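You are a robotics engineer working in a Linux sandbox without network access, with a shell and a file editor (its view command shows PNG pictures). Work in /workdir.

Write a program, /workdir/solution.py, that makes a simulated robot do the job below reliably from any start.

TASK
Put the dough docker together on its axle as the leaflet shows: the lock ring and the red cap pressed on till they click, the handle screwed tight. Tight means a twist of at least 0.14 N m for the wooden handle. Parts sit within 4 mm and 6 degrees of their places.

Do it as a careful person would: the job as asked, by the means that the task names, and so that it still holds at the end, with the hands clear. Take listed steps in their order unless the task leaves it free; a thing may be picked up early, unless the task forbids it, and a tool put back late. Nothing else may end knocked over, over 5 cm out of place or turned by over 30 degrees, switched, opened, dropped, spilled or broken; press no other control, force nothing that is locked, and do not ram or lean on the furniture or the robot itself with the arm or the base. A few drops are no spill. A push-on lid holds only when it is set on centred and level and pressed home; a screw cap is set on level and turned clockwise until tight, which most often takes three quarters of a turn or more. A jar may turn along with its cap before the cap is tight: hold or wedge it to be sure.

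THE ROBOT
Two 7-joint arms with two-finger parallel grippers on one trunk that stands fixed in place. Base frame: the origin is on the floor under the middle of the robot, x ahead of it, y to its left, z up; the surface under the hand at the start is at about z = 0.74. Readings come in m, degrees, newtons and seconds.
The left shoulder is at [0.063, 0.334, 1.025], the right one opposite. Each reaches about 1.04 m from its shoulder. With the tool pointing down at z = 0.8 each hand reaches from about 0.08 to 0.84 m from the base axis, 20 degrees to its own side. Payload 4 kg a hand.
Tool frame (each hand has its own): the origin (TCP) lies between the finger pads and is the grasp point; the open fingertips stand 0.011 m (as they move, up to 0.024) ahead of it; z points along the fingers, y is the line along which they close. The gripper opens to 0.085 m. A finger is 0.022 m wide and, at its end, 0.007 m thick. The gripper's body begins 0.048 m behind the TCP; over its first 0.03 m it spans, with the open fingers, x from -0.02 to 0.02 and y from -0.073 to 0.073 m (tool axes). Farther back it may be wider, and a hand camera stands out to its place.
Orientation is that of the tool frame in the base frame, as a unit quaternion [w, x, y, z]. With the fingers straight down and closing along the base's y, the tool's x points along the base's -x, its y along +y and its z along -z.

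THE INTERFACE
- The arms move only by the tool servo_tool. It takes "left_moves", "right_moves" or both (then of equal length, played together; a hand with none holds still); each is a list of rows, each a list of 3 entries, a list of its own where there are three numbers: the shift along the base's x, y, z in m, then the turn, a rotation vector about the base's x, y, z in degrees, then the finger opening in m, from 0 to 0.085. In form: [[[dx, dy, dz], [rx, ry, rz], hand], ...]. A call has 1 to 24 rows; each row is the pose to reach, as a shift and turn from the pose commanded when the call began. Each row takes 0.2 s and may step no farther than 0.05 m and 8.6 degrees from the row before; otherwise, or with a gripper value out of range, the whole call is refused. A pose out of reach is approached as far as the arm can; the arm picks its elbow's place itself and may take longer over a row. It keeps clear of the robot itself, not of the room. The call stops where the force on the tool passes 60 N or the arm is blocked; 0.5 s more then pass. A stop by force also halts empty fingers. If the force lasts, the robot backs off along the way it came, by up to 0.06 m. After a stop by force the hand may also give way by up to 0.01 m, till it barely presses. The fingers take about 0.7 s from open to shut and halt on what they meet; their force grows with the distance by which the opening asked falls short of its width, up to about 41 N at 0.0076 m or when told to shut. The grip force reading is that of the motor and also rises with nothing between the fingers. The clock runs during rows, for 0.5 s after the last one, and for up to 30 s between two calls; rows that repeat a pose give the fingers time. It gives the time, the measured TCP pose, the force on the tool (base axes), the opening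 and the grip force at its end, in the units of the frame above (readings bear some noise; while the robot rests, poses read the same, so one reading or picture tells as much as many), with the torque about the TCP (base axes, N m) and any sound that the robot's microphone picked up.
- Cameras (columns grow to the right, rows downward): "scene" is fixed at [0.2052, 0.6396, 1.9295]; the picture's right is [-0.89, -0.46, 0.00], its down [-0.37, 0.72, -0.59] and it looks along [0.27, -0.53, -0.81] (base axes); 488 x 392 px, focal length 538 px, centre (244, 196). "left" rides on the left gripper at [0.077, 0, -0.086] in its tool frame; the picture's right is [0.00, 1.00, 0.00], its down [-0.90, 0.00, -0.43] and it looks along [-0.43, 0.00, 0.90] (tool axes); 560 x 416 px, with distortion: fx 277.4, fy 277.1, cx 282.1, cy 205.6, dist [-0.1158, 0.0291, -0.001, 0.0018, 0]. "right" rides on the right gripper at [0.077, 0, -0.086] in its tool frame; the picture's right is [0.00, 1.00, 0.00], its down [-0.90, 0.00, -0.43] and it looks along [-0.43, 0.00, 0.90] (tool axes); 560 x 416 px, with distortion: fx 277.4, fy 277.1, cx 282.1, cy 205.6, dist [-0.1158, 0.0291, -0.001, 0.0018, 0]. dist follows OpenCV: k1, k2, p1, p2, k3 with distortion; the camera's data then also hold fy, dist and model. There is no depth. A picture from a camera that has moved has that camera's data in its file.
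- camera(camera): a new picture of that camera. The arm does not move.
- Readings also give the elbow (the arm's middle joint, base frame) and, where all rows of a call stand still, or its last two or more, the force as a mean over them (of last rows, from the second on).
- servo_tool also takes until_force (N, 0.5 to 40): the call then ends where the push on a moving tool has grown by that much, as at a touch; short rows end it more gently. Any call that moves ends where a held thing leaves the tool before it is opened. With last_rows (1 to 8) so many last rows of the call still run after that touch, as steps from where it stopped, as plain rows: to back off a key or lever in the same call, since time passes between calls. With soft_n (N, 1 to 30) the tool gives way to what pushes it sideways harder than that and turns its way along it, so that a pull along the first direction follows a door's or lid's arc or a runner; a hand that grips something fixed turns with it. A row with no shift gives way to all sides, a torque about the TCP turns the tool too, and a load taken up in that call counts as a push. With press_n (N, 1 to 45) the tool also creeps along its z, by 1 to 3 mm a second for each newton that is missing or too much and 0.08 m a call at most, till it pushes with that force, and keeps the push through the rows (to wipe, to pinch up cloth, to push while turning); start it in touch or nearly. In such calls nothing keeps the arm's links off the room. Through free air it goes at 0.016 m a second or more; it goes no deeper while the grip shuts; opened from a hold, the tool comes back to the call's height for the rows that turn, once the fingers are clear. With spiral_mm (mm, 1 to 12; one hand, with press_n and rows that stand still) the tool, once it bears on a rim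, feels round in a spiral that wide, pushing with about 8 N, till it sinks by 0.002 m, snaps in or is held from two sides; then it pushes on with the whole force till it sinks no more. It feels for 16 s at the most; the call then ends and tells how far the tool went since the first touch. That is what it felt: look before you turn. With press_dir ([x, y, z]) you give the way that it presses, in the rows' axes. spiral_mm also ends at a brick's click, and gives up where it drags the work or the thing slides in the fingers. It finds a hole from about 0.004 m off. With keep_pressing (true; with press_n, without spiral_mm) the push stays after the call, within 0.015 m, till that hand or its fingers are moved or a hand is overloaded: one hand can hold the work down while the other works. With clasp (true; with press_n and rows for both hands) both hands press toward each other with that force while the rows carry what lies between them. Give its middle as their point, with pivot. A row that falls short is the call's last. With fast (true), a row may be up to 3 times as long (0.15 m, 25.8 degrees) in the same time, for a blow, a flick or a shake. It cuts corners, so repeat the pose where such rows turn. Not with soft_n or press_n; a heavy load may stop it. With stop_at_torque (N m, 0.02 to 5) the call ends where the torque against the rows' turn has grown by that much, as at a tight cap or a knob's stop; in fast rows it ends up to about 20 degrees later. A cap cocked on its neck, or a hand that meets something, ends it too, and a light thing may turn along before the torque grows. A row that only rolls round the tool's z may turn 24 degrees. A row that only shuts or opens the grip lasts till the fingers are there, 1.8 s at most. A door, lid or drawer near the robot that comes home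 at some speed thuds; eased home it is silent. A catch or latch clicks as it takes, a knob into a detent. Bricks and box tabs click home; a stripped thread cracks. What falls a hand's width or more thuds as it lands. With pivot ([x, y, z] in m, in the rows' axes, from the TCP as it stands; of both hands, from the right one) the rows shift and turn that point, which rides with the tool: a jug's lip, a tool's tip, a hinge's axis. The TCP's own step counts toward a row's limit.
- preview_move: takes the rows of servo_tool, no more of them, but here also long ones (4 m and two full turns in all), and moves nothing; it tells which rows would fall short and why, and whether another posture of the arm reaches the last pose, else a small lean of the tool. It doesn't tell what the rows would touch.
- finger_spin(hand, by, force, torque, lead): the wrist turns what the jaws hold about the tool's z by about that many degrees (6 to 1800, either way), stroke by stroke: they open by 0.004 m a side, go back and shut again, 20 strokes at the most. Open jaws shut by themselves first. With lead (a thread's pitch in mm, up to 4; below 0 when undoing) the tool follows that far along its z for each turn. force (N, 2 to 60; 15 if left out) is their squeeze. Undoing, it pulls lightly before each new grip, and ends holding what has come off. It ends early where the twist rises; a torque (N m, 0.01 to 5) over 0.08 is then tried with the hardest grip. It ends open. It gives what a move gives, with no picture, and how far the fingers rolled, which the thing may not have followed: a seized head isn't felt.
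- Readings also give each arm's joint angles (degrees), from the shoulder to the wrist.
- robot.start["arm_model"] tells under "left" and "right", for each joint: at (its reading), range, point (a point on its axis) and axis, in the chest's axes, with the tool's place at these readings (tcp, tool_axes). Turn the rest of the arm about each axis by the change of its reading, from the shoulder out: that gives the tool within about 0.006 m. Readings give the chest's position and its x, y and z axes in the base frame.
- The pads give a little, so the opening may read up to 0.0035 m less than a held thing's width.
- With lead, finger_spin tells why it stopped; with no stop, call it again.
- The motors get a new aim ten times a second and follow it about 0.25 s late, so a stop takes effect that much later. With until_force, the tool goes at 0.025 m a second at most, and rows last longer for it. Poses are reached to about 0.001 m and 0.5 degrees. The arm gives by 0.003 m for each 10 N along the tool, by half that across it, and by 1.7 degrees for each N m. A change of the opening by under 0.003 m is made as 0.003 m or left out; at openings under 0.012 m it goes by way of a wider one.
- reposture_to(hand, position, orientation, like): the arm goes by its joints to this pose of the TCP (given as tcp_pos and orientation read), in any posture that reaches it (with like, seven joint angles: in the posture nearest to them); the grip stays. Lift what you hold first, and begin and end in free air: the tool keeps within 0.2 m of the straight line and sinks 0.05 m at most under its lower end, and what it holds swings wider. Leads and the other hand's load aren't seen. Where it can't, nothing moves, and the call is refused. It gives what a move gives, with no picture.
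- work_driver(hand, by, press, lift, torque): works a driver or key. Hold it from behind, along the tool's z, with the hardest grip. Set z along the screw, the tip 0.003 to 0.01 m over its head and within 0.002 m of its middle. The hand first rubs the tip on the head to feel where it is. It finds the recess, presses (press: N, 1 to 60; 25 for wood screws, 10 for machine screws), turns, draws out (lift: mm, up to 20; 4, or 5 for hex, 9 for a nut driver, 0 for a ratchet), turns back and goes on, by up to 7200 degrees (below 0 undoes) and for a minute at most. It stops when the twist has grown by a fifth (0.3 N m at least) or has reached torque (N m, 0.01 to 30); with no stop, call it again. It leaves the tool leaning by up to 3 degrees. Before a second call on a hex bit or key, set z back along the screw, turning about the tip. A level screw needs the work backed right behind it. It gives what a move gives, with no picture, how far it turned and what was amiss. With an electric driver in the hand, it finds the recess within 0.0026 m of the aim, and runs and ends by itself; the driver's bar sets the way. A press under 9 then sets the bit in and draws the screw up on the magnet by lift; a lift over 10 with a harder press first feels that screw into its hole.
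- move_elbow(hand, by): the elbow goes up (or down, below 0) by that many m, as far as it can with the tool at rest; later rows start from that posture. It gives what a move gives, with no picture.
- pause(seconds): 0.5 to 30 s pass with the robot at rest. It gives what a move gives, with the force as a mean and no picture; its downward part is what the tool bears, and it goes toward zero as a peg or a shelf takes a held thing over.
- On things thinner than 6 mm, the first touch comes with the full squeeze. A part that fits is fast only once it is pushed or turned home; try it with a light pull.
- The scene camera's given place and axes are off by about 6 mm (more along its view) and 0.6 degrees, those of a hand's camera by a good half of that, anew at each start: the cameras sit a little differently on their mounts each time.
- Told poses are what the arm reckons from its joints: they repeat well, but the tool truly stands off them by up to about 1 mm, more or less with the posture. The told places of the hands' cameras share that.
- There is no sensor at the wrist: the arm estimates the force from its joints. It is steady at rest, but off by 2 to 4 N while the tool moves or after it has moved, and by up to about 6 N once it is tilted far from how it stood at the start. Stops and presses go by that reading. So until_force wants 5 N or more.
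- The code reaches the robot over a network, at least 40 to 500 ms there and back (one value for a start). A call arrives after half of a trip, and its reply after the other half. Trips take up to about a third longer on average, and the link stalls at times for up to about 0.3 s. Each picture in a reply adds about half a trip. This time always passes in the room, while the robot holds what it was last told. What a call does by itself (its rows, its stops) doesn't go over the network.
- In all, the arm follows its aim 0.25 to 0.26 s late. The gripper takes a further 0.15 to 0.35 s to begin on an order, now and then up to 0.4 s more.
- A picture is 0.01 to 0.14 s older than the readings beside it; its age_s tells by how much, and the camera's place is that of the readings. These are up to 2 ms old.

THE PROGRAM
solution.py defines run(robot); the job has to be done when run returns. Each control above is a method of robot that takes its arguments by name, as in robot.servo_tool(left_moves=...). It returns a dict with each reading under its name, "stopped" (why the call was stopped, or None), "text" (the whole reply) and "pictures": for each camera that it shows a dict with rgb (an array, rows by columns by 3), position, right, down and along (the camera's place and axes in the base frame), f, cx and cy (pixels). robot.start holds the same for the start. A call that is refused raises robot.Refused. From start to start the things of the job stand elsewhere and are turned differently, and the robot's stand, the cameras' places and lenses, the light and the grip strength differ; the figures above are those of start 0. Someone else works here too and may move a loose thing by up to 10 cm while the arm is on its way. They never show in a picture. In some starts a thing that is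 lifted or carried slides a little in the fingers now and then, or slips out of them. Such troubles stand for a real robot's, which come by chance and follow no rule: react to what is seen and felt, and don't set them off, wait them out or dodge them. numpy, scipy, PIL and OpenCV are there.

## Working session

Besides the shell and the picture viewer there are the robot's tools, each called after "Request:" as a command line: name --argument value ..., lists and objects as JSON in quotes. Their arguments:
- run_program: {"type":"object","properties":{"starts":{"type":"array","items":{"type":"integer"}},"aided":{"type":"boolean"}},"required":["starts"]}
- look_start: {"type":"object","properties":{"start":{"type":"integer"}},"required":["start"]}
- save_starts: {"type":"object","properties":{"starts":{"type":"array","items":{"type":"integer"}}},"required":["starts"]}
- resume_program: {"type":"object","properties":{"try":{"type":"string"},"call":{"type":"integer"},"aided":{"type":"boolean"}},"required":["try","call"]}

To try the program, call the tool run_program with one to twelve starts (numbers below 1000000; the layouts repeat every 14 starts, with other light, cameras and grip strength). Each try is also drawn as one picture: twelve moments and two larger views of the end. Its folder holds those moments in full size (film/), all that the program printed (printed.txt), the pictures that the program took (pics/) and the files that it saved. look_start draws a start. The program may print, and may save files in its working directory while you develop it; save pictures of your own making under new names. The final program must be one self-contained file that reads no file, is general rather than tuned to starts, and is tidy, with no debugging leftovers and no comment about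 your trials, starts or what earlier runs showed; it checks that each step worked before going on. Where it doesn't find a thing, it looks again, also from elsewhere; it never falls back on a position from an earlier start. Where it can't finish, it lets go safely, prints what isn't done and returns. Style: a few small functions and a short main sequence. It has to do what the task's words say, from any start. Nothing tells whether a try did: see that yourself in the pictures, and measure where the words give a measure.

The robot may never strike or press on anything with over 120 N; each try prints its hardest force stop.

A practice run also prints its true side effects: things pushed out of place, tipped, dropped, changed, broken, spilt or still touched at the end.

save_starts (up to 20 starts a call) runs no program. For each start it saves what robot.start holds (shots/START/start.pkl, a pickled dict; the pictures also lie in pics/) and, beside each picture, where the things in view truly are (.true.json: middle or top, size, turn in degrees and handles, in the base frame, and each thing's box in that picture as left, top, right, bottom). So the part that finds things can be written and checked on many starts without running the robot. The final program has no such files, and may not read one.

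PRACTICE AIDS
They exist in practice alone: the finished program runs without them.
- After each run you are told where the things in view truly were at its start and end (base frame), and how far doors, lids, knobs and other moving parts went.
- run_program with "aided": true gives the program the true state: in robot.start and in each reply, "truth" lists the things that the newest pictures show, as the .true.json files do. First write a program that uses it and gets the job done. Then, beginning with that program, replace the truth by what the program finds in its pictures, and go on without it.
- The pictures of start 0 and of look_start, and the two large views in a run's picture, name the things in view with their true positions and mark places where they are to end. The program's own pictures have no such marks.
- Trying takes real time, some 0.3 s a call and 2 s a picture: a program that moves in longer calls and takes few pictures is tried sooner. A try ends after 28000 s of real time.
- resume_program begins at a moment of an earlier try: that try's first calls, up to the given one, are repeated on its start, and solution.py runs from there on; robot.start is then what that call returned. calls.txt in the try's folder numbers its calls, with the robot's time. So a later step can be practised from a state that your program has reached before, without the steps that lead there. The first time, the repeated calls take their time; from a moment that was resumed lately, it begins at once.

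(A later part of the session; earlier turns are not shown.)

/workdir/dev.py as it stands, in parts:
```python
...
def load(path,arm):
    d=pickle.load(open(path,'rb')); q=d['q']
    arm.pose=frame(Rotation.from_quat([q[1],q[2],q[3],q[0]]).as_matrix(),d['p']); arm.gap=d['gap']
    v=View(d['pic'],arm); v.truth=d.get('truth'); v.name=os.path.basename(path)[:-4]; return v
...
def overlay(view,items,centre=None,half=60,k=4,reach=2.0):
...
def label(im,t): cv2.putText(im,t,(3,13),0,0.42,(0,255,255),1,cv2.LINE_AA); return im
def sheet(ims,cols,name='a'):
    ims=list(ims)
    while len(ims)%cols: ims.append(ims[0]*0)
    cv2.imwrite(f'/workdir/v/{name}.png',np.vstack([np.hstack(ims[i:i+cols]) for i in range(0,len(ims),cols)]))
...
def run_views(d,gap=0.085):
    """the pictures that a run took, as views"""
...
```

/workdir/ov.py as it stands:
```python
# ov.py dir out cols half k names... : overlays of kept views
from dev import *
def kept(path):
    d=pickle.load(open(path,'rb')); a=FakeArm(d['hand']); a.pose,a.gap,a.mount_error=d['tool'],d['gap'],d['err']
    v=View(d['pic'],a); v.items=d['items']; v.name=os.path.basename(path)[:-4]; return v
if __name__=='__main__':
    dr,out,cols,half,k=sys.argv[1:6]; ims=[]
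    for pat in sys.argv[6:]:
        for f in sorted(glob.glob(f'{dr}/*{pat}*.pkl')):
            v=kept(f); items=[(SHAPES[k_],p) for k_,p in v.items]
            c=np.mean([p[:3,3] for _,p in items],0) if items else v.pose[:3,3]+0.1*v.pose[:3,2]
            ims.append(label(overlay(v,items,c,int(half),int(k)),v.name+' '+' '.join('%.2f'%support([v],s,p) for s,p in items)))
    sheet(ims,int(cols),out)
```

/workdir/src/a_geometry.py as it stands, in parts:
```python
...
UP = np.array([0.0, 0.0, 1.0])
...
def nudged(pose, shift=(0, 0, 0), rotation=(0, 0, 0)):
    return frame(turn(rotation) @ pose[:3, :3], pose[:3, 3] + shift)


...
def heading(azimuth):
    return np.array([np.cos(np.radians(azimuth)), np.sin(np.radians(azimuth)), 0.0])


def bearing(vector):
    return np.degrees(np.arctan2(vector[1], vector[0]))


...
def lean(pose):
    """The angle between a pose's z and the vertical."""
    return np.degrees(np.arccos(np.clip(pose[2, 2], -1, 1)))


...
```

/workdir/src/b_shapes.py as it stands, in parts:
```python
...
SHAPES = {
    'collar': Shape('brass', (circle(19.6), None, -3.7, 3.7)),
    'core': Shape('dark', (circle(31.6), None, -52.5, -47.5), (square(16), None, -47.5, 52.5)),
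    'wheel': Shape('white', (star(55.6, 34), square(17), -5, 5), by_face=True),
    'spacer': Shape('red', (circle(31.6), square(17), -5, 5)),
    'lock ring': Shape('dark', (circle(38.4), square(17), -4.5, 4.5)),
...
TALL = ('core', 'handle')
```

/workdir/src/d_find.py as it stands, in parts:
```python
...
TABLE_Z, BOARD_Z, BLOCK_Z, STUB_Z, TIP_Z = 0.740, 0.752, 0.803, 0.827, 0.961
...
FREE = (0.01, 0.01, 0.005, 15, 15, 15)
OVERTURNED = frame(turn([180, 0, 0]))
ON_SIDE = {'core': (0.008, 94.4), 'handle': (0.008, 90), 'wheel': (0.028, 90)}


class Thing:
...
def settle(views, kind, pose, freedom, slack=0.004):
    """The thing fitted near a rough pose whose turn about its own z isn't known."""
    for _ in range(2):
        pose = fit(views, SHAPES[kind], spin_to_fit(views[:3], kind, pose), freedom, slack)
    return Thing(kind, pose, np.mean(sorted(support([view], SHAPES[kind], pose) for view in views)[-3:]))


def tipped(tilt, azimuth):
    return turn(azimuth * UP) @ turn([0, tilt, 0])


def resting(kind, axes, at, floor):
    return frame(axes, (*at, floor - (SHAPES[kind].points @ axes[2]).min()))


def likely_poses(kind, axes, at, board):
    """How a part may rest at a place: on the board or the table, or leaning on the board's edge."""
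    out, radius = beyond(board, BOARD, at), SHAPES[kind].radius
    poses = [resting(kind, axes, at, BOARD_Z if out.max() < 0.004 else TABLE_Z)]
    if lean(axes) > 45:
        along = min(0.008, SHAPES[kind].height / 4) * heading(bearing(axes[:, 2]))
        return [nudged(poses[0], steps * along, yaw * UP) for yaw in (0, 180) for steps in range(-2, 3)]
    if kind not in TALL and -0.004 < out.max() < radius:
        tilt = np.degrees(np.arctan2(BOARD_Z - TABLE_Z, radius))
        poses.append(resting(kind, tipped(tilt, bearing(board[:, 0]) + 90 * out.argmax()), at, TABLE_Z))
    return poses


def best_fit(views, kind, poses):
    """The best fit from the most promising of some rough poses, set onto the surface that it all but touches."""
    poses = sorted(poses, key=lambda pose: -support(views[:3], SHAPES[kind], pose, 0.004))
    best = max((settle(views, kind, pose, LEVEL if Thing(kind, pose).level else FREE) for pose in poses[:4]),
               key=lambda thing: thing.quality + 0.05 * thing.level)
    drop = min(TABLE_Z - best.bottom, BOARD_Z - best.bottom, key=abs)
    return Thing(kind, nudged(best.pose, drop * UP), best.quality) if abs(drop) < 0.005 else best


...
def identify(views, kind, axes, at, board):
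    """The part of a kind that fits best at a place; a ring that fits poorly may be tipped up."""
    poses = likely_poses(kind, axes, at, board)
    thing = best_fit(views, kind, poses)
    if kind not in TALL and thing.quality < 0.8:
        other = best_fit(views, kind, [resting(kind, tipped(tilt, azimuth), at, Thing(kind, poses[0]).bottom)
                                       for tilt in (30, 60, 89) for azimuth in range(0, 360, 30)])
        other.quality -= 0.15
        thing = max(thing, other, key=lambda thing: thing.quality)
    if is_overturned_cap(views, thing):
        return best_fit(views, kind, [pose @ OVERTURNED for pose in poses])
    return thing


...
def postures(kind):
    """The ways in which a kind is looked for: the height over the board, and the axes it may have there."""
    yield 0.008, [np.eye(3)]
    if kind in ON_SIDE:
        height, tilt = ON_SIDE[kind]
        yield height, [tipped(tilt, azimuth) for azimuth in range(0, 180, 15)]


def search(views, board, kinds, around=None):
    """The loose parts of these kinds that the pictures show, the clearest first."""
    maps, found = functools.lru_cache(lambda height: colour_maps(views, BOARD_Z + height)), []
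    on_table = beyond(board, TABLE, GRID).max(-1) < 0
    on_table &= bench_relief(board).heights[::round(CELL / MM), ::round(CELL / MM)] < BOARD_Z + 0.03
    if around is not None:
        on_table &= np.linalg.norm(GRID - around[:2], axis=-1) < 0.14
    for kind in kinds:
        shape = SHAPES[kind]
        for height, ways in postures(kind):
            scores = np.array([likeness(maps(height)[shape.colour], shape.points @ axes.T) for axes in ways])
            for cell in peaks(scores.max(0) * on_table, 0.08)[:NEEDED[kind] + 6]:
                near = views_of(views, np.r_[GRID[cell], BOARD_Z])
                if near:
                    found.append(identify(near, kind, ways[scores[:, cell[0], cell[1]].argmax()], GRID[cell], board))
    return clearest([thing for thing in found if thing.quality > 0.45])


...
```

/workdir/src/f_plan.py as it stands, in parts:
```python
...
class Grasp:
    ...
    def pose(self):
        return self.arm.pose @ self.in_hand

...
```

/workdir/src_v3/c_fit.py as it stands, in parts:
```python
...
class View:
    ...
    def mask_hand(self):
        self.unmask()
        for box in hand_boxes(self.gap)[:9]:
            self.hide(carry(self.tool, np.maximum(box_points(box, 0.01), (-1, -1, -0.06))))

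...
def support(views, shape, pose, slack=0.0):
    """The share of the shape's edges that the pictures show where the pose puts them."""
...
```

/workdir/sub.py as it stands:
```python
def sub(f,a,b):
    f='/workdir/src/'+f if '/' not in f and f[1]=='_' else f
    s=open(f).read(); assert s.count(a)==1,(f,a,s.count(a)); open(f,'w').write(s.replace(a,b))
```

View /workdir/v/a.png

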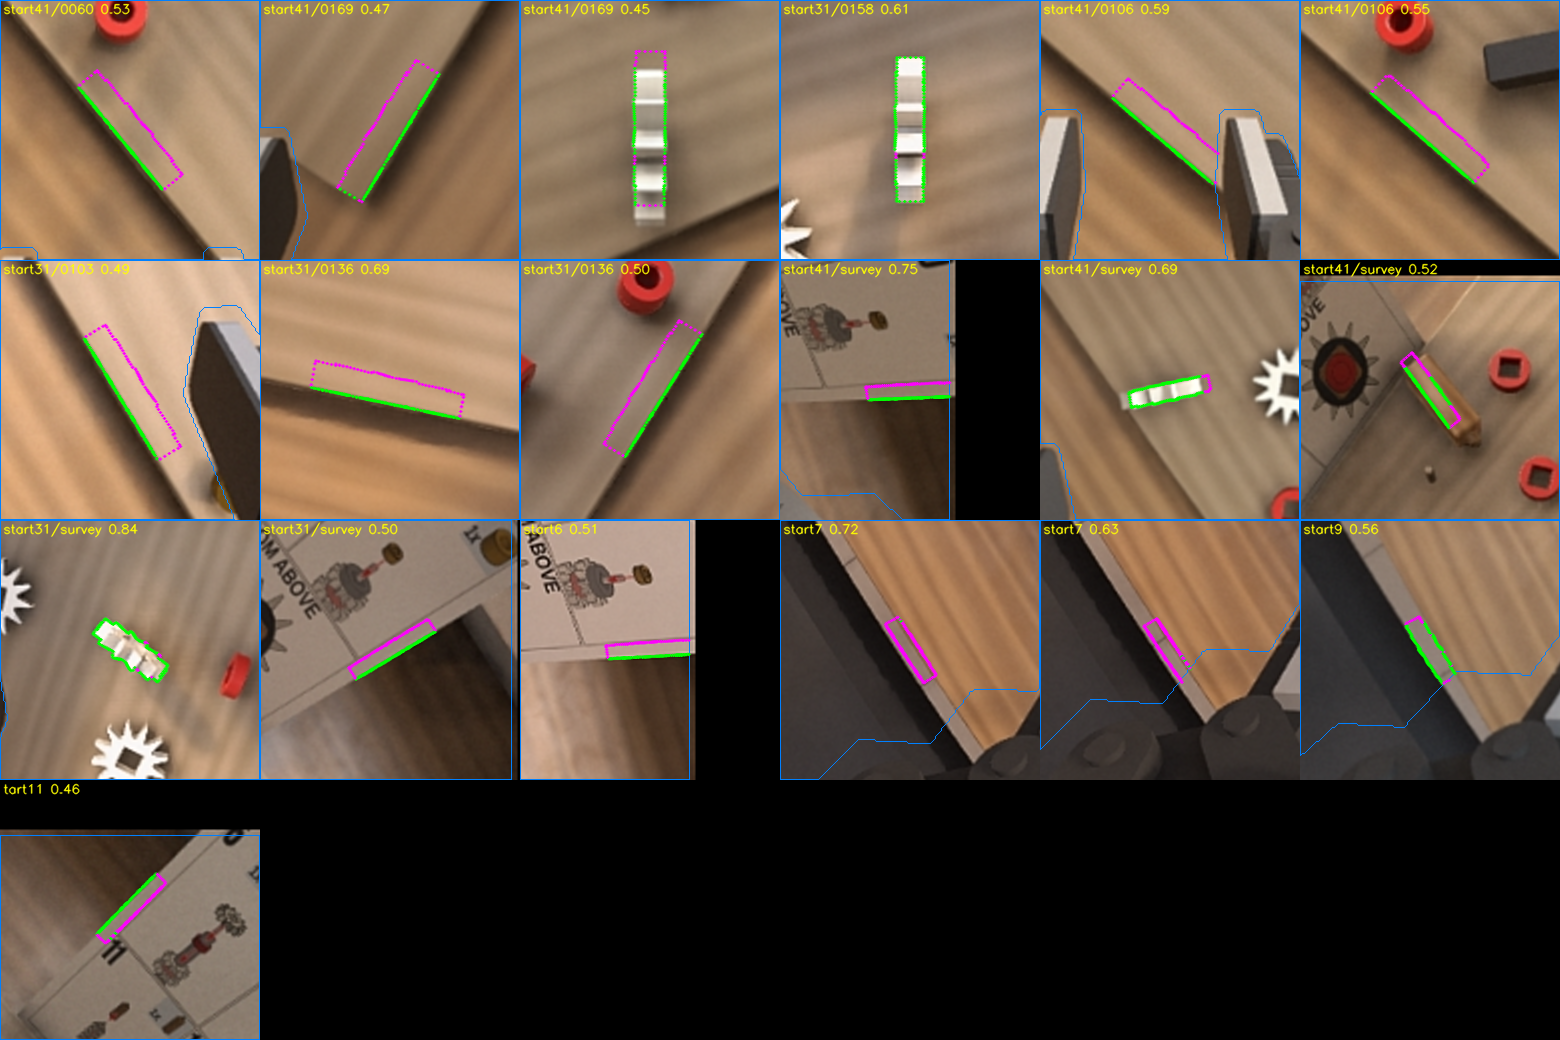

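```bash
cd /workdir && cat > p1.py <<'EOF'
from sub import sub
sub('d_find.py',"along = min(0.008, SHAPES[kind].height / 4) * heading(bearing(axes[:, 2]))","along = 0.008 * heading(bearing(axes[:, 2])) if kind in TALL else 0.004 * axes[:, 1]")
sub('d_find.py','''    """The ways in which a kind is looked for: the height over the board, and the axes it may have there."""
    yield 0.008, [np.eye(3)]
    if kind in ON_SIDE:
        height, tilt = ON_SIDE[kind]
        yield height, [tipped(tilt, azimuth) for azimuth in range(0, 180, 15)]
''','''    """How a kind is looked for: the axes it may have, how high over the board, and in how many pictures at least."""
    yield [np.eye(3)], 0.008, 1
    on_side = [tipped(94.4 if kind == 'core' else 90, azimuth) for azimuth in range(0, 180, 15)]
    if kind in TALL:
        yield on_side, 0.008, 1
    if kind == 'wheel':  # on edge, it looks from one side like any bright edge
        yield on_side, 0.028, 3
''')
sub('d_find.py',"ON_SIDE = {'core': (0.008, 94.4), 'handle': (0.008, 90), 'wheel': (0.028, 90)}\n","")
sub('d_find.py',"for height, ways in postures(kind):","for ways, height, fewest in postures(kind):")
sub('d_find.py',"                if near:\n","                if len(near) >= fewest:\n")
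EOF
python3 p1.py && time python3 t21.py
```

```text
023_start41/0169 [0.4943 0.1425 0.7798] 90 0.68 3 [0.84, 0.59, 0.62]
023_start31/0158 [0.6198 0.2109 0.7791] 90 0.75 3 [0.89, 0.56, 0.76]
023_start41/survey [0.4944 0.143  0.7798] 90 0.84 5 [0.77, 0.81, 0.9, 0.28, 0.72]
023_start41/survey [ 0.7275 -0.268   0.7884] 101 0.59 5 [0.12, 0.8, 0.56, 0.4, 0.2]
023_start31/survey [0.6199 0.2113 0.7791] 90 0.84 5 [0.85, 0.72, 0.85, 0.77, 0.79]
real	2m25.469s
user	2m24.779s
sys	0m0.575s
```

```bash
cd /workdir && cat > p1.py <<'EOF'
from sub import sub
sub('d_find.py','''def best_fit(views, kind, poses):''','''def best_fit(views, kind, poses, unusual=False):''')
sub('d_find.py','''    return Thing(kind, nudged(best.pose, drop * UP), best.quality) if abs(drop) < 0.005 else best
''','''    return Thing(kind, nudged(best.pose, drop * UP) if abs(drop) < 0.005 else best.pose, best.quality - 0.15 * unusual)
''')
sub('d_find.py','''    thing = best_fit(views, kind, poses)
    if kind not in TALL and thing.quality < 0.8:
        other = best_fit(views, kind, [resting(kind, tipped(tilt, azimuth), at, Thing(kind, poses[0]).bottom)
                                       for tilt in (30, 60, 89) for azimuth in range(0, 360, 30)])
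        other.quality -= 0.15
        thing = max(thing, other, key=lambda thing: thing.quality)
''','''    thing = best_fit(views, kind, poses, unusual=kind not in TALL and lean(axes) > 45)
    if kind not in TALL and thing.quality < 0.8:
        others = [resting(kind, tipped(tilt, azimuth), at, Thing(kind, poses[0]).bottom)
                  for tilt in (30, 60, 89) for azimuth in range(0, 360, 30)]
        thing = max(thing, best_fit(views, kind, others, unusual=True), key=lambda thing: thing.quality)
''')
EOF
python3 p1.py && cat x7.py && tail -3 runs/023_start41/calls.txt runs/023_start31/calls.txt | cut -c1-150; cat ev.sh lg.sh; python3 build.py x0.py
```

```text
def run(robot):
    place = Workplace(Counting(robot)); restore(place, STATE)
    try:
        n = len(place.stack)
        if STATE.get('name', '')[:1] == 'f': insist(place, FASTENINGS[place.stack[-1].kind], place.stack[-1].kind)
        for kind, seat in STEPS[n:]:
            checkpoint(place, f's{len(place.stack)}')
            insist(place, mount, kind, seat)
            if kind in FASTENINGS:
                checkpoint(place, f'f{len(place.stack)}')
                insist(place, FASTENINGS[kind], kind)
    except GiveUp as reason:
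        print('gave up', reason)
    withdraw(place)
#!/bin/bash
# ev.sh run : notable events of each start
for d in /workdir/runs/$1_start*; do n=$(basename $d); echo == $n; W=150 /workdir/lg.sh $n | grep "Setback\|gone\|touched\|TEXT\|offer (-\?[12]\|offer (-\?0.5\|slid [2-9]\|slid -\?[0-9][0-9]\|pushed\|travel\|Not done\|thud\|Trace\|Error" | sed 's/ err .*gap/ gap/; s/ q \[[^]]*\]\?//' | cut -c1-${W:-120} | head -${N:-25}; grep -c "'snap'" $d/printed.txt; grep -o "'heard': '[^']*'" $d/printed.txt | sort | uniq -c | grep -v snap; done
#!/bin/bash
# lg.sh dir [from [to]] : short log
f=/workdir/runs/$1/printed.txt
awk -v a=${2:-0} -v b=${3:-99999} '{ if (match($0,/^\[[0-9]+\]/)) n=substr($0,2,RLENGTH-2)+0; if (n>=a && n<=b && length($0)) print }' $f | grep -v "checkpoint\|  press \|twist .*False" | sed 's/np.float64//g; s/ M \[[^]]*\] Mz [-0-9.]*//; s/ t [0-9.]* z/ z/; s/  */ /g; s/\[ /[/g; s/; the commanded pose is now.*//' | cut -c1-${W:-190}
1611 linestail: option used in invalid context -- 3
```

Request:
resume_program --try "023_start41" --call 201 --aided true

```text
start 41: the program ran to its end; ended at 1952 s after 689 calls; force stops 0; side effects: none; picture: runs/024_start41/film.png
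truly, at the start (base frame, m): brass collar middle [0.485, -0.109, 0.756], turned -76.0 degrees; brass collar middle [0.466, -0.047, 0.756], turned 147.0 degrees; square core middle [0.604, -0.182, 0.805], turned 106.0 degrees; spiked wheel middle [0.711, 0.075, 0.757], turned -93.0 degrees; spacer ring middle [0.711, -0.111, 0.757], turned -68.0 degrees; spiked wheel middle [0.738, 0.183, 0.757], turned 146.0 degrees; spacer ring middle [0.708, -0.33, 0.757], turned -60.0 degrees; spiked wheel middle [0.595, 0.301, 0.754], turned -133.0 degrees; spacer ring middle [0.639, -0.273, 0.757], turned 112.0 degrees; spiked wheel middle [0.624, -0.041, 0.757], turned 118.0 degrees; spacer ring middle [0.631, -0.456, 0.757], turned 137.0 degrees; spiked wheel middle [0.569, 0.093, 0.757], turned -44.0 degrees; lock ring middle [0.679, 0.289, 0.756], turned -18.0 degrees; wooden handle middle [0.729, -0.277, 0.764], turned 163.0 degrees; handle cap middle [0.553, -0.157, 0.76], turned -101.0 degrees; docker axle middle [0.638, -0.107, 0.856], turned -90.0 degrees
truly, at the end (base frame, m): brass collar middle [0.638, -0.107, 0.831], turned -89.0 degrees; brass collar middle [0.638, -0.107, 0.944], turned 137.0 degrees; square core middle [0.638, -0.107, 0.888], turned 19.0 degrees; spiked wheel middle [0.638, -0.107, 0.845], turned -71.0 degrees; spiked wheel middle [0.638, -0.107, 0.884], turned 109.0 degrees; spacer ring middle [0.639, -0.107, 0.894], turned -71.0 degrees; spiked wheel middle [0.639, -0.107, 0.924], turned 109.0 degrees; spacer ring middle [0.638, -0.107, 0.855], turned 109.0 degrees; spiked wheel middle [0.638, -0.107, 0.904], turned 108.0 degrees; spacer ring middle [0.639, -0.107, 0.914], turned -161.0 degrees; spiked wheel middle [0.638, -0.107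, 0.865], turned -71.0 degrees; lock ring middle [0.638, -0.107, 0.936], turned 109.0 degrees; wooden handle middle [0.638, -0.107, 0.987], turned -71.0 degrees; handle cap middle [0.638, -0.107, 1.027], turned 13.0 degrees; wooden tray middle [0.51, 0.633, 0.755], turned -90.0 degrees
, 55, 119, 57, -21, -107]  
[648] put down -1.2 l t 1862.0 z 0.7769 err [ 0.2 -0.  -0.2] att [-130.  -52.   -0.] F [0.0, -0.8, 0.9] M [0.3, 0.13, 0.05] Mz 0.20 gap 0.0217 q [92, 87, 74, 66, 153, -72, -93]  
[652] drifted l t 1873.3 z 1.0805 err [-0.5  0.3  0.5] att [19.  4. -0.] F [1.0, -0.2, 0.0] M [0.28, 0.18, -0.07] Mz 0.09 gap 0.0414 q [27, 44, 99, 80, 132, -101, -138]  
[659] bore [ 0.494  -0.0317  0.7605] 0 0.84 1.07
[659] found [('cap', [0.494, -0.032, 0.761], 0, np.float64(0.84))]
[661] drifted r t 1901.3 z 1.0795 err [ 0.2  0.1 -0.5] att [-19.   4.   0.] F [0.2, -1.5, 1.5] M [0.44, -0.16, 0.31] Mz -0.28 gap 0.038 q [-54, 28, -59, 77, 25, 84, -22]  
[664] confirm cap [-0.1 -0.  -0. ] [-0.   0.   5.3] [0.95]
[664] bore [ 0.4939 -0.0317  0.7605] 0 0.84 1.05
[668] picked cap r t 1916.7 z 0.7818 err [-0.2  0.1  0.1] att [31. 22. -0.] F [0.3, -0.6, 0.7] M [0.16, -0.19, 0.31] Mz -0.27 gap 0.0217 q [36, 40, 0, 114, 20, 5, -24]  
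[672] held cap ref -0.2 slid 0.2 [ 0.4 -0.7 -0. ] -0.0 0.87 | est-true [ 1.  -0.5 -0.1] tilt 0 z [1.04, 1.057]
[672] sight [ 0.6391 -0.1069] [-0.2  0.2] 0.4 0.81
[675]   offer (0, 0) depth 6.8 off [-0.1  0. ] r t 1928.5 z 1.0490 err [-0.1  0.   1. ] att [21. 22. -0.] F [1.7, -2.0, 1.8] M [0.35, 0.06, 0.44] Mz -0.28 gap 0.0217 q [14, 28, -12, 74, 8, 57, -5]  
[676]   low 1.0192 r t 1929.5 z 1.0490 err [-0.1  0.   1.2] att [21. 22. -0.] F [1.8, -2.0, 2.1] M [0.35, 0.07, 0.45] Mz -0.29 gap 0.0217 q [14, 28, -12, 74, 8, 57, -5]  
[679] inspect cap 0.4 0.66 [-0.1  0. ] others [(8, 0.33)] | est-true [ 1.  -0.8 -0.1] tilt 0 z [1.019, 1.036]
[679] checkpoint f15
[681]   touch 0.5 r t 1939.5 z 1.0608 err [0.3 0.3 0.5] att [21.  8.  0.] F [2.5, -1.2, 1.3] M [0.22, 0.13, 0.29] Mz -0.25 gap 0.0 q [17, 39, -11, 48, 7, 85, -4]  
[682]   press 0.3 r t 1940.5 z 1.0606 err [0.4 0.5 4.3] att [21.  8. -0.] F [1.4, -1.2, 6.3] M [0.18, 0.06, 0.29] Mz -0.26 gap 0.0 q [17, 39, -11, 49, 7, 84, -4]  
[683]   press -0.3 r t 1941.5 z 1.0600 err [-0.5 -0.1  7.7] att [21.  8. -0.] F [-0.1, -2.0, 10.4] M [0.32, 0.04, 0.33] Mz -0.28 gap 0.0 q [16, 39, -11, 50, 7, 84, -4]  
[684]   press -0.4 r t 1942.5 z 1.0599 err [-0.4  0.2 11.6] att [21.  9.  0.] F [0.3, -2.1, 14.4] M [0.33, 0.08, 0.35] Mz -0.30 gap 0.0 q [16, 39, -11, 50, 7, 83, -4]  
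[685]   press -1.1 r t 1943.5 z 1.0592 err [ 0.7  0.8 14.9] att [21.  9. -0.] F [1.2, -3.0, 20.0] M [0.48, 0.22, 0.38] Mz -0.30 gap 0.0 q [16, 38, -11, 50, 7, 83, -4]  {'heard': 'snap'}
The docker is put together.
real 4905 s
```

```bash
cd /workdir; ./ev.sh 024; W=170 ./lg.sh 024_start41 | grep -v "held\|sight\|  low\|inspect\|offer (0, 0)\|drifted" | cut -c1-230 | head -120
```

```text
== 024_start41
[343] travel l z 1.0297 gap 0.027 stopped in row 19 (left hand): th
Setback: stopped in row 19 (left hand): the held thing left the tool
[577] offer (-1, 0) depth 0.2 off [-0.5 -0.4] r z 1.0561 gap 0.0236
[583] offer (1, 0) depth 0.1 off [1.3 0.6] r z 1.0562 gap 0.0236
[589] offer (-0.5, 0.9) depth 0.3 off [0.2 0.8] r z 1.0560 gap 0.0236
[595] offer (-0.5, -0.9) depth 0.2 off [0. -1.1] r z 1.0561 gap 0.0236
[601] offer (0.5, 0.9) depth 0.2 off [0.3 1.2] r z 1.0561 gap 0.0236
[607] offer (0.5, -0.9) depth 0.3 off [1.1 -0.8] r z 1.0560 gap 0.0236
[613] offer (-2, 0) depth 0.3 off [-1.6 -1. ] r z 1.0560 gap 0.0236
[619] offer (2, 0) depth 0.4 off [2.4 0.5] r z 1.0559 gap 0.0236
Setback: the cap would not go on.
2
      1 'heard': 'thud'
[26] calibrated 54 0.11 [0.1 -1.9 11.2 0.2 -0.1 0.1 1.7 1.6 -5.1 -0.1 -0.3 -0.1]
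[26] board (array([0.6382, -0.1065]), (0.0))
[26] bore [0.4927 -0.2076 0.7605] 0 0.86 0.46
[26] found [('cap', [0.493, -0.206, 0.761], 180, (0.94)), ('core', [0.543, -0.281, 0.764], 94, (0.93)), ('wheel', [0.712, 0.075, 0.757], 0, (0.93)), ('spacer', [0.631, -0
[29] confirm collar [0.2 -0.5 0. ] [0. -0. 0.3] [0.92]
[33] picked collar r z 0.7802 err [0.3 0.1 0.3] att [32. 22. 0.] F [0.2, -1.9, 1.6] gap 0.0186 q [24, 37, -3, 123, 18, -2, -12] 
[40] low 0.8947 r z 0.9226 err [-0. 0.4 -0.4] att [21. 22. 0.] F [0.8, -3.5, 0.7] gap 0.0186 q [11, 35, -16, 87, 16, 38, -12] 
[44] preview: right hand would fall short: row 7, 8, 9 (row 7: joint 6 at its end (1 is at the shoulder); short by 0.006 m and 8.0 degrees; no clear posture reaches the l
[47] confirm core [-0.4 -0.9 -0. ] [-0. -0. -0.1] [0.85]
[48] preview: right hand would fall short: row 6, 7, 8 (row 6: joint 6 at its end (1 is at the shoulder); short by 0.004 m and 7.0 degrees; no clear posture reaches the l
[52] picked core r z 0.7803 err [-0.8 -0.1 0.6] att [-40. 32. 0.] F [1.0, -2.0, 0.2] gap 0.016 q [55, 47, 40, 122, 14, 6, -83] 
[53] preview: right hand would fall short: row 3, 4, 5 (row 3: joint 6 at its end (1 is at the shoulder); short by 0.01 m and 8.0 degrees; no clear posture reaches the la
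[59] put down -0.1 r z 0.8360 err [-0. 0. 0.9] att [95. -62. -1.] F [2.8, -3.2, 0.6] gap 0.016 q [42, 62, 10, 80, 44, 81, 36] 
[68] found [('core', [0.543, -0.282, 0.805], 0, (0.79))]
[71] confirm core [0.7 0.2 -0. ] [0. 0. 0.7] [0.56]
[75] picked core r z 0.8480 err [0.1 -0.1 0.1] att [6. 22. -0.] F [0.9, -2.3, 0.6] gap 0.016 q [1, 28, -6, 119, 13, 11, -12] 
[82] low 0.8352 r z 0.9311 err [0.6 0. -0.2] att [21. 22. -0.] F [-0.2, -0.6, 1.8] gap 0.016 q [12, 34, -15, 87, 15, 38, -12] 
[92] found [('wheel', [0.57, 0.093, 0.757], 0, (0.93)), ('wheel', [0.494, 0.143, 0.78], 90, (0.54))]
[100] found [('wheel', [0.596, 0.302, 0.754], 20, (0.86))]
[103] confirm wheel [0.3 -0.1 0. ] [0. 0. 0.] [0.9]
[107] picked wheel l z 0.7757 err [0.2 0. -0.3] att [-18. 22. -0.] F [-1.5, -1.5, 0.1] gap 0.0543 q [30, 56, 16, 76, -23, 29, 13] 
[114] low 0.8950 l z 0.9190 err [0.4 0.2 -0.2] att [7. 22. -0.] F [-0.1, 0.7, -0.6] gap 0.0543 q [56, 56, 33, 49, -13, 64, -42] 
[122] confirm spacer [-0.3 -0.6 0. ] [0. 0. -0.1] [0.86]
[126] picked spacer r z 0.7800 err [0.1 0.3 0.5] att [2. 22. -0.] F [0.7, -2.0, 0.5] gap 0.0319 q [6, 44, -2, 103, 14, 12, -17] 
[133] low 0.8943 r z 0.9222 err [-0.4 0.5 -0.4] att [2. 22. -0.] F [0.1, -1.9, 0.7] gap 0.0319 q [22, 35, -7, 86, 20, 41, -38] 
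[140] confirm wheel [0.4 -0.1 0. ] [0. 0. -0.] [0.83]
[144] picked wheel l z 0.7760 err [0.5 0.3 -0. ] att [-29. 22. 0.] F [0.8, -0.2, 1.1] gap 0.0543 q [19, 43, -7, 106, 14, 9, -7] 
[151] low 0.8950 l z 0.9186 err [0.4 0. -0.3] att [-53. 22. 0.] F [-0.4, -0.6, -0.4] gap 0.0543 q [25, 51, -22, 59, 13, 52, 12] 
[157] confirm spacer [0.4 -0.6 0. ] [0. 0. -1.4] [0.9]
[161] picked spacer l z 0.7797 err [-0.2 0.1 0.2] att [-33. 22. 0.] F [-0.2, -1.5, -0.4] gap 0.0315 q [33, 42, -3, 108, 18, 8, -19] 
[168] low 0.8956 l z 0.9230 err [0.1 0. 0. ] att [-59. 22. 0.] F [-0.5, -0.9, 0.5] gap 0.0315 q [23, 51, -23, 58, 11, 53, 18] 
[174] confirm wheel [0.1 0.2 0. ] [0. 0. 0.] [0.79]
[178] picked wheel l z 0.7760 err [-0.4 -0.1 -0. ] att [-19. 22. 0.] F [-0.5, -0.8, -0.2] gap 0.0543 q [6, 55, -9, 76, 9, 27, 2] 
[185] low 0.8951 l z 0.9187 err [0.4 -0.2 -0.3] att [-53. 22. -0.] F [0.0, -2.3, -1.2] gap 0.0543 q [25, 50, -20, 59, 11, 52, 12] 
[192] confirm spacer [-0.3 -0.2 0. ] [0. 0. 2.] [0.82]
[196] picked spacer r z 0.7795 err [0.3 0.4 0. ] att [0. 22. -0.] F [1.7, -2.9, 1.8] gap 0.0315 q [-3, 50, -6, 88, 12, 21, -10] 
[203] low 0.8951 r z 0.9221 err [-0.1 0.1 -0.4] att [-9. 22. -0.] F [2.2, -1.9, 1.8] gap 0.0315 q [26, 36, -2, 83, 21, 45, -50] 
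[209] confirm wheel [-0.5 -0.1 -0. ] [0. -0. 0.1] [0.86]
[213] picked wheel r z 0.7846 err [-0.2 -0.3 0.3] att [67. 42. 0.] F [2.1, -2.0, 2.6] gap 0.0555 q [25, 51, -20, 107, 28, -14, 4] 
[218] put down -0.7 r z 0.7737 err [0.2 0.5 0.3] att [137. -48. -0.] F [1.2, -3.2, -0.4] gap 0.0555 q [61, 77, -23, 43, 65, 92, 50] 
[228] found [('wheel', [0.493, 0.144, 0.757], 0, (0.91))]
[233] confirm wheel [0.1 -0.3 0. ] [0. 0. 0.] [0.82]
[237] picked wheel l z 0.7760 err [0.5 0.1 -0. ] att [-28. 22. 0.] F [0.7, 0.0, -0.4] gap 0.0543 q [20, 37, -3, 124, 14, -2, -8] 
[244] low 0.9015 l z 0.9248 err [0.4 -0.1 1.5] att [-60. 22. 0.] F [1.0, -1.0, -0.1] gap 0.054 q [22, 52, -26, 55, 13, 56, 20] 
[251] confirm spacer [-0.1 -0.6 0. ] [-0. 0. 1.] [0.89]
[255] picked spacer r z 0.7797 err [0.4 -0.2 0.2] att [-13. 22. -0.] F [1.6, -1.8, 1.7] gap 0.0315 q [-15, 44, -4, 102, 13, 12, -12] 
[262] low 0.9098 r z 0.9374 err [0.6 0.1 0.2] att [51. 22. -0.] F [0.1, -1.9, 1.5] gap 0.0315 q [-4, 40, -33, 81, 13, 45, 25] 
[269] confirm wheel [-0.3 0.2 0. ] [0. 0. -0.2] [0.85]
[273] picked wheel l z 0.7656 err [0.2 -0.1 0.2] att [90. 22. -0.] F [0.0, 0.6, -0.2] gap 0.0543 q [27, 54, 22, 83, 5, 50, -107] 
[278] put down -0.1 l z 0.7749 err [0.4 0.4 0.9] att [-10. 42. 0.] F [1.6, 1.2, 3.1] gap 0.0543 q [48, 60, 56, 139, 36, -61, -56] 
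[288] found [('wheel', [0.542, 0.244, 0.757], 0, (0.88))]
[291] confirm wheel [0. 0.3 0. ] [0. 0. 0.1] [0.86]
[295] picked wheel l z 0.7761 err [0.5 0.3 0.1] att [-8. 22. -0.] F [2.0, -0.3, 0.2] gap 0.0543 q [12, 38, 2, 120, 4, 0, -6] 
[302] low 0.9208 l z 0.9442 err [0.3 -0.3 0.2] att [-23. 22. 0.] F [-0.1, -2.4, 1.2] gap 0.0543 q [38, 48, -5, 57, 12, 55, -23] 
[311] found [('lock ring', [0.644, 0.218, 0.771], 90, (0.6))]
[315] confirm lock ring [-0.4 0. -0. ] [-0. 0. 0.] [0.79]
[319] picked lock ring l z 0.7777 err [0.1 0.4 -0.2] att [-100. 42. -0.] F [1.5, -1.9, 0.9] gap 0.0384 q [-33, 85, -72, 60, 33, 71, 88] 
[325] put down -1.0 l z 0.7752 err [0.8 0.4 -0. ] att [79. -49. -0.] F [-0.1, -0.3, 2.1] gap 0.0384 q [-24, 74, -33, 58, -14, 70, -64] 
[334] found [('lock ring', [0.644, 0.22, 0.757], 0, (0.81))]
[337] confirm lock ring [-0.1 0.1 0. ] [0. 0. 0.8] [0.81]
[341] picked lock ring l z 0.7783 err [-0.2 0. 0. ] att [-9. 22. -0.] F [-0.3, 1.4, 0.2] gap 0.0384 q [3, 46, -11, 100, 33, 15, -31] 
[343] SETBACK
[354] found [('lock ring', [0.584, -0.014, 0.757], 0, (0.85))]
[357] confirm lock ring [-0.4 -0.3 0. ] [-0. -0. -0.8] [0.8]
[361] picked lock ring l z 0.7787 err [-0. 0.1 0.4] att [-31. 22. -0.] F [0.2, 0.4, -0.4] gap 0.0384 q [36, 48, 4, 93, -6, 17, 2] 
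[369] low 0.9325 l z 0.9589 err [0.2 -0.4 1.3] att [8. 22. 0.] F [0.3, 0.4, -0.1] gap 0.0384 q [52, 53, 22, 44, -2, 70, -48] 
[376] touch 0.7 r z 0.9659 err [0.9 0.6 0.7] att [21. 8. -0.] F [1.8, -2.9, 3.7] gap 0.0251 q [13, 43, -17, 60, 13, 71, -8] 
[384] confirm collar [-0.1 -0.4 0. ] [0. -0. 1.2] [0.91]
[388] picked collar r z 0.7800 err [-0.1 -0.4 0.1] att [30. 22. 0.] F [2.6, -2.8, 2.0] gap 0.0198 q [39, 38, 4, 120, 20, 0, -25] 
[395] low 0.9405 r z 0.9687 err [0.5 0. 0.3] att [21. 22. -0.] F [0.8, -2.3, 0.2] gap 0.0198 q [14, 32, -11, 83, 9, 44, -6] 
[401] confirm handle [-1.1 -0.2 0. ] [0. 0. 1.7] [0.86 0.71]
[405] picked handle r z 0.7822 err [0.2 -0.3 0.3] att [-17. 27. 0.] F [2.1, -2.5, 1.4] gap 0.0239 q [20, 49, 14, 92, 9, 16, -38] 
[410] put down -0.4 r z 0.8204 err [0. -0.1 0.6] att [-88. -63. -0.] F [1.8, -3.4, 0.9] gap 0.0239 q [-28, 74, -10, 53, -44, 90, -49] 
[419] found [('handle', [0.644, -0.307, 0.791], 0, (0.82))]
[422] confirm handle [0.5 -0.2 0. ] [-0. 0. -0.8] [0.89]
[426] picked handle r z 0.8158 err [0.6 -0.1 0.3] att [1. 22. -0.] F [1.9, -2.0, 1.1] gap 0.0239 q [-5, 40, -11, 101, 25, 18, -24] 
[433] low 0.9542 r z 1.0179 err [0.4 -0.3 1. ] att [21. 22. -0.] F [0.8, -2.3, 1.1] gap 0.0239 q [4, 31, -28, 78, 20, 54, -14] stopped in row 2 (right hand): the force on
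[434] started 0.9537 r z 1.0174 err [0.1 -0.3 4.5] att [-24. 22. -0.] F [1.2, -1.7, 7.0] gap 0.0239 q [26, 34, -8, 68, 25, 67, -64] 
[532] twist 0.67 0.0243 True 0.2
[536] confirm cap [0.1 -0.5 -0. ] [0. -0. -1.9] [0.81]
[537] preview: right hand would fall short: row 1, 2, 3, 4, 5, 6 (row 1: joint 4, 7 at its end (1 is at the shoulder); short by 0.007 m and 25.0 degrees; another posture 
[538] preview: right hand would fall short: row 1, 2, 3, 4, 5, 6, 9, 10, 11 (row 1: joint 4, 7 at its end (1 is at the shoulder); short by 0.007 m and 25.0 degrees; anoth
[542] picked cap r z 0.7763 err [-0. -0.3 -0.1] att [55. 57. 1.] F [1.5, -2.1, 0.8] gap 0.0217 q [14, 69, 48, 134, -110, 102, 175] 
[547] put down -1.2 r z 0.7781 err [0.2 0. -0.2] att [-30. -33. -0.] F [2.2, -0.8, 1.9] gap 0.0217 q [29, 69, 56, 74, -56, 99, 2] 
[557] found [('cap', [0.494, -0.212, 0.761], 0, (0.56))]
[560] confirm cap [-1.1 0.1 0. ] [0. 0. -8.3] [0.46]
[564] picked cap r z 0.7822 err [-0.2 -0. 0.5] att [19. 22. 0.] F [1.4, -2.3, 0.9] gap 0.0236 q [13, 35, -2, 128, 13, -5, -8] 
[577] offer (-1, 0) depth 0.2 off [-0.5 -0.4] r z 1.0561 err [0.3 -0.1 -0.1] att [21. 22. 0.] F [2.5, -0.7, 0.9] gap 0.0236 q [9, 29, -20, 73, 12, 58, -8] stopped in row 
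[583] offer (1, 0) depth 0.1 off [1.3 0.6] r z 1.0562 err [0.3 0.2 -0.1] att [21. 22. 0.] F [0.4, -1.8, 1.7] gap 0.0236 q [10, 29, -19, 72, 12, 58, -8] stopped in row 7 (
[589] offer (-0.5, 0.9) depth 0.3 off [0.2 0.8] r z 1.0560 err [1. 0.1 -0.1] att [21. 22. 0.] F [1.2, -1.7, 1.1] gap 0.0236 q [10, 29, -18, 72, 12, 59, -8] stopped in row
[595] offer (-0.5, -0.9) depth 0.2 off [0. -1.1] r z 1.0561 err [0.2 -0.1 0. ] att [21. 22. 0.] F [0.5, -0.5, 2.4] gap 0.0236 q [10, 29, -18, 72, 11, 58, -7] stopped in r
[601] offer (0.5, 0.9) depth 0.2 off [0.3 1.2] r z 1.0561 err [0. 0.1 0.1] att [21. 22. 0.] F [1.1, -1.8, 1.4] gap 0.0236 q [11, 29, -17, 72, 11, 58, -7] stopped in row 7
[607] offer (0.5, -0.9) depth 0.3 off [1.1 -0.8] r z 1.0560 err [0.1 -0.2 -0.1] att [21. 22. 0.] F [0.7, -2.4, 2.3] gap 0.0236 q [11, 28, -17, 72, 10, 58, -7] stopped in 
[613] offer (-2, 0) depth 0.3 off [-1.6 -1. ] r z 1.0560 err [0.2 -0.3 0.1] att [21. 22. -0.] F [1.4, -1.0, 1.3] gap 0.0236 q [11, 28, -16, 73, 10, 58, -7] stopped in row
[619] offer (2, 0) depth 0.4 off [2.4 0.5] r z 1.0559 err [0.5 -0.2 0. ] att [21. 22. 0.] F [1.8, -2.2, 0.5] gap 0.0236 q [12, 29, -16, 72, 10, 59, -6] stopped in row 7 (
[620] SETBACK
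Setback: the cap would not go on.
[626] put down -0.2 r z 0.7821 err [0.3 -0.2 0.8] att [35. 22. 0.] F [1.8, -1.7, 4.1] gap 0.0236 q [32, 40, -3, 114, 21, 5, -20] 
[634] found [('cap', [0.492, -0.031, 0.763], 89, (0.64))]
[639] confirm cap [0.6 0.3 -0. ] [0. 0. -0.] [0.8]
[643] picked cap l z 0.7799 err [0.2 0.1 0.2] att [-15. 37. 0.] F [-0.2, -1.4, -0.9] gap 0.0217 q [88, 57, 55, 119, 57, -21, -107] 
[648] put down -1.2 l z 0.7769 err [0.2 -0. -0.2] att [-130. -52. -0.] F [0.0, -0.8, 0.9] gap 0.0217 q [92, 87, 74, 66, 153, -72, -93] 
[659] bore [0.494 -0.0317 0.7605] 0 0.84 1.07
[659] found [('cap', [0.494, -0.032, 0.761], 0, (0.84))]
[664] confirm cap [-0.1 -0. -0. ] [-0. 0. 5.3] [0.95]
[664] bore [0.4939 -0.0317 0.7605] 0 0.84 1.05
[668] picked cap r z 0.7818 err [-0.2 0.1 0.1] att [31. 22. -0.] F [0.3, -0.6, 0.7] gap 0.0217 q [36, 40, 0, 114, 20, 5, -24] 
[676] low 1.0192 r z 1.0490 err [-0.1 0. 1.2] att [21. 22. -0.] F [1.8, -2.0, 2.1] gap 0.0217 q [14, 28, -12, 74, 8, 57, -5] 
[681] touch 0.5 r z 1.0608 err [0.3 0.3 0.5] att [21. 8. 0.] F [2.5, -1.2, 1.3] gap 0.0 q [17, 39, -11, 48, 7, 85, -4] 
The docker is put together.
real 4905 s
```

```bash
cd /workdir && grep -h calibrated runs/023_start41/printed.txt; ls runs/024_start41/pics/*.png | tail -32 | xargs -n1 basename | tr '\n' ' '; ls runs/024_start41/*.pkl | tail -25 | xargs -n1 basename | tr '\n' ' '; grep -n "camera" runs/024_start41/calls.txt | tail -30 | cut -c1-60 | tr '\n' ';'
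```

```text
[26] calibrated 61 0.12 [ 0.3 -1.9 11.   0.3 -0.1  0.1  1.6  1.4 -5.4 -0.1 -0.3  0. ]
673_right.png 676_right.png 681_right.png 683_right.png 691_right.png 693_right.png 793_right.png 809_right.png 813_right.png 815_right.png 818_right.png 823_right.png 826_right.png 832_right.png 838_right.png 844_right.png 850_right.png 857_right.png 863_right.png 869_right.png 875_right.png 889_right.png 891_right.png 893_right.png 898_left.png 915_right.png 917_right.png 919_right.png 924_right.png 929_right.png 932_right.png 939_right.png 0610_sight.pkl 0616_sight.pkl 0639_hover.pkl 0664_hover.pkl 0669_grip.pkl 0672_sight.pkl 0679_after.pkl cp_f12.pkl cp_f14.pkl cp_f15.pkl cp_s0.pkl cp_s1.pkl cp_s10.pkl cp_s11.pkl cp_s12.pkl cp_s13.pkl cp_s14.pkl cp_s2.pkl cp_s3.pkl cp_s4.pkl cp_s5.pkl cp_s6.pkl cp_s7.pkl cp_s8.pkl cp_s9.pkl 628:628 1412.0 s camera;630:630 1415.9 s camera;638:638 1430.4 s camera;640:640 1432.4 s camera;737:737 1674.2 s camera;752:752 1703.0 s camera;756:756 1713.8 s camera;758:758 1716.7 s camera;761:761 1721.9 s camera;766:766 1729.2 s camera;769:769 1735.9 s camera;775:775 1744.1 s camera;781:781 1752.5 s camera;787:787 1760.8 s camera;793:793 1769.3 s camera;799:799 1777.6 s camera;805:805 1785.7 s camera;811:811 1793.9 s camera;817:817 1802.2 s camera;831:831 1825.4 s camera;833:833 1828.1 s camera;835:835 1830.7 s camera;840:840 1844.1 s camera;856:856 1889.8 s camera;858:858 1892.8 s camera;860:860 1895.5 s camera;865:865 1909.8 s camera;870:870 1916.9 s camera;873:873 1923.7 s camera;880:880 1934.2 s camera;
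```

```bash
cd /workdir && cat > t22.py <<'EOF'
from ov import *
def views(run,names,cp,gap=0.042):
    C=pickle.load(open(f'runs/{run}/{cp}.pkl','rb'))
    V=[v for v in run_views('runs/'+run,gap) if int(v.name[:-1]) in names]
    for v in V: v.arm.mount_error=C['arms'][v.arm.name=='right'][3]; v.mask_hand()
    return V,C['board']
if __name__=='__main__':
  ims=[]
  for names,at in (((809,813,815),(0.494,-0.212)),((889,891,893),(0.492,-0.031))):
    V,B=views('024_start41',names,'cp_s14')
    R=[]
    for az in range(0,360,30):
        p=resting('cap',tipped(89,az),at,BOARD_Z); t=settle(V,'cap',p,FREE); R.append(t)
        print(az,round(support(V,t.shape,p,0.004),2),t.pose[:3,3],round(lean(t.pose)),round(bearing(t.pose[:,2])),round(t.quality,2))
    print([[round(float(support(V,t.shape,resting('cap',tipped(tl,az),at,BOARD_Z),0.004)),2) for az in range(0,360,30)] for tl in (30,60)])
    t=max(R,key=lambda t:t.quality); u=best_fit(V,'cap',likely_poses('cap',np.eye(3),np.array(at),B))
    for x in (t,u):
      for v in V: ims.append(label(overlay(v,[(x.shape,x.pose)],None,26,5),v.name+' %.2f'%support([v],x.shape,x.pose)))
  sheet(ims,6)
EOF
python3 t22.py
```

```text
0 0.81 [ 0.4924 -0.2113  0.7673] 86 -19 0.52
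30 0.77 [ 0.4942 -0.2106  0.7631] 103 33 0.56
60 0.66 [ 0.4945 -0.2102  0.7643] 79 62 0.52
90 0.67 [ 0.493  -0.2095  0.7636] 83 94 0.59
120 0.68 [ 0.4927 -0.2094  0.7626] 92 117 0.54
150 0.68 [ 0.4913 -0.2107  0.7627] 89 150 0.83
180 0.7 [ 0.4918 -0.2118  0.7598] 78 -177 0.59
210 0.69 [ 0.4915 -0.2125  0.7635] 80 -150 0.6
240 0.67 [ 0.4928 -0.2134  0.7613] 65 -124 0.64
270 0.74 [ 0.4921 -0.2127  0.7656] 98 -88 0.49
300 0.81 [ 0.4921 -0.2116  0.7679] 88 -40 0.56
330 0.87 [ 0.4925 -0.2116  0.7665] 95 -30 0.57
[[0.81, 0.81, 0.79, 0.76, 0.75, 0.78, 0.77, 0.77, 0.78, 0.82, 0.84, 0.83], [0.81, 0.81, 0.77, 0.72, 0.7, 0.67, 0.68, 0.69, 0.74, 0.75, 0.81, 0.85]]
0 0.69 [ 0.493  -0.0317  0.769 ] 90 -6 0.54
30 0.7 [ 0.493  -0.0314  0.7683] 91 11 0.45
60 0.7 [ 0.495  -0.0302  0.7632] 105 53 0.57
90 0.69 [ 0.4935 -0.0297  0.7647] 81 106 0.55
120 0.78 [ 0.4936 -0.0295  0.7626] 91 124 0.53
150 0.9 [ 0.4924 -0.0312  0.7629] 89 165 0.8
180 0.92 [ 0.4924 -0.0311  0.763 ] 89 165 0.8
210 0.82 [ 0.4928 -0.0323  0.7609] 91 -155 0.53
240 0.74 [ 0.4934 -0.0331  0.7629] 78 -127 0.59
270 0.67 [ 0.4948 -0.0332  0.7605] 68 -99 0.59
300 0.68 [ 0.4927 -0.0323  0.7682] 93 -41 0.47
330 0.69 [ 0.4932 -0.0325  0.7683] 88 -22 0.55
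[[0.74, 0.74, 0.77, 0.8, 0.83, 0.83, 0.85, 0.85, 0.83, 0.77, 0.75, 0.74], [0.73, 0.73, 0.77, 0.81, 0.82, 0.87, 0.87, 0.81, 0.79, 0.74, 0.71, 0.72]]
```

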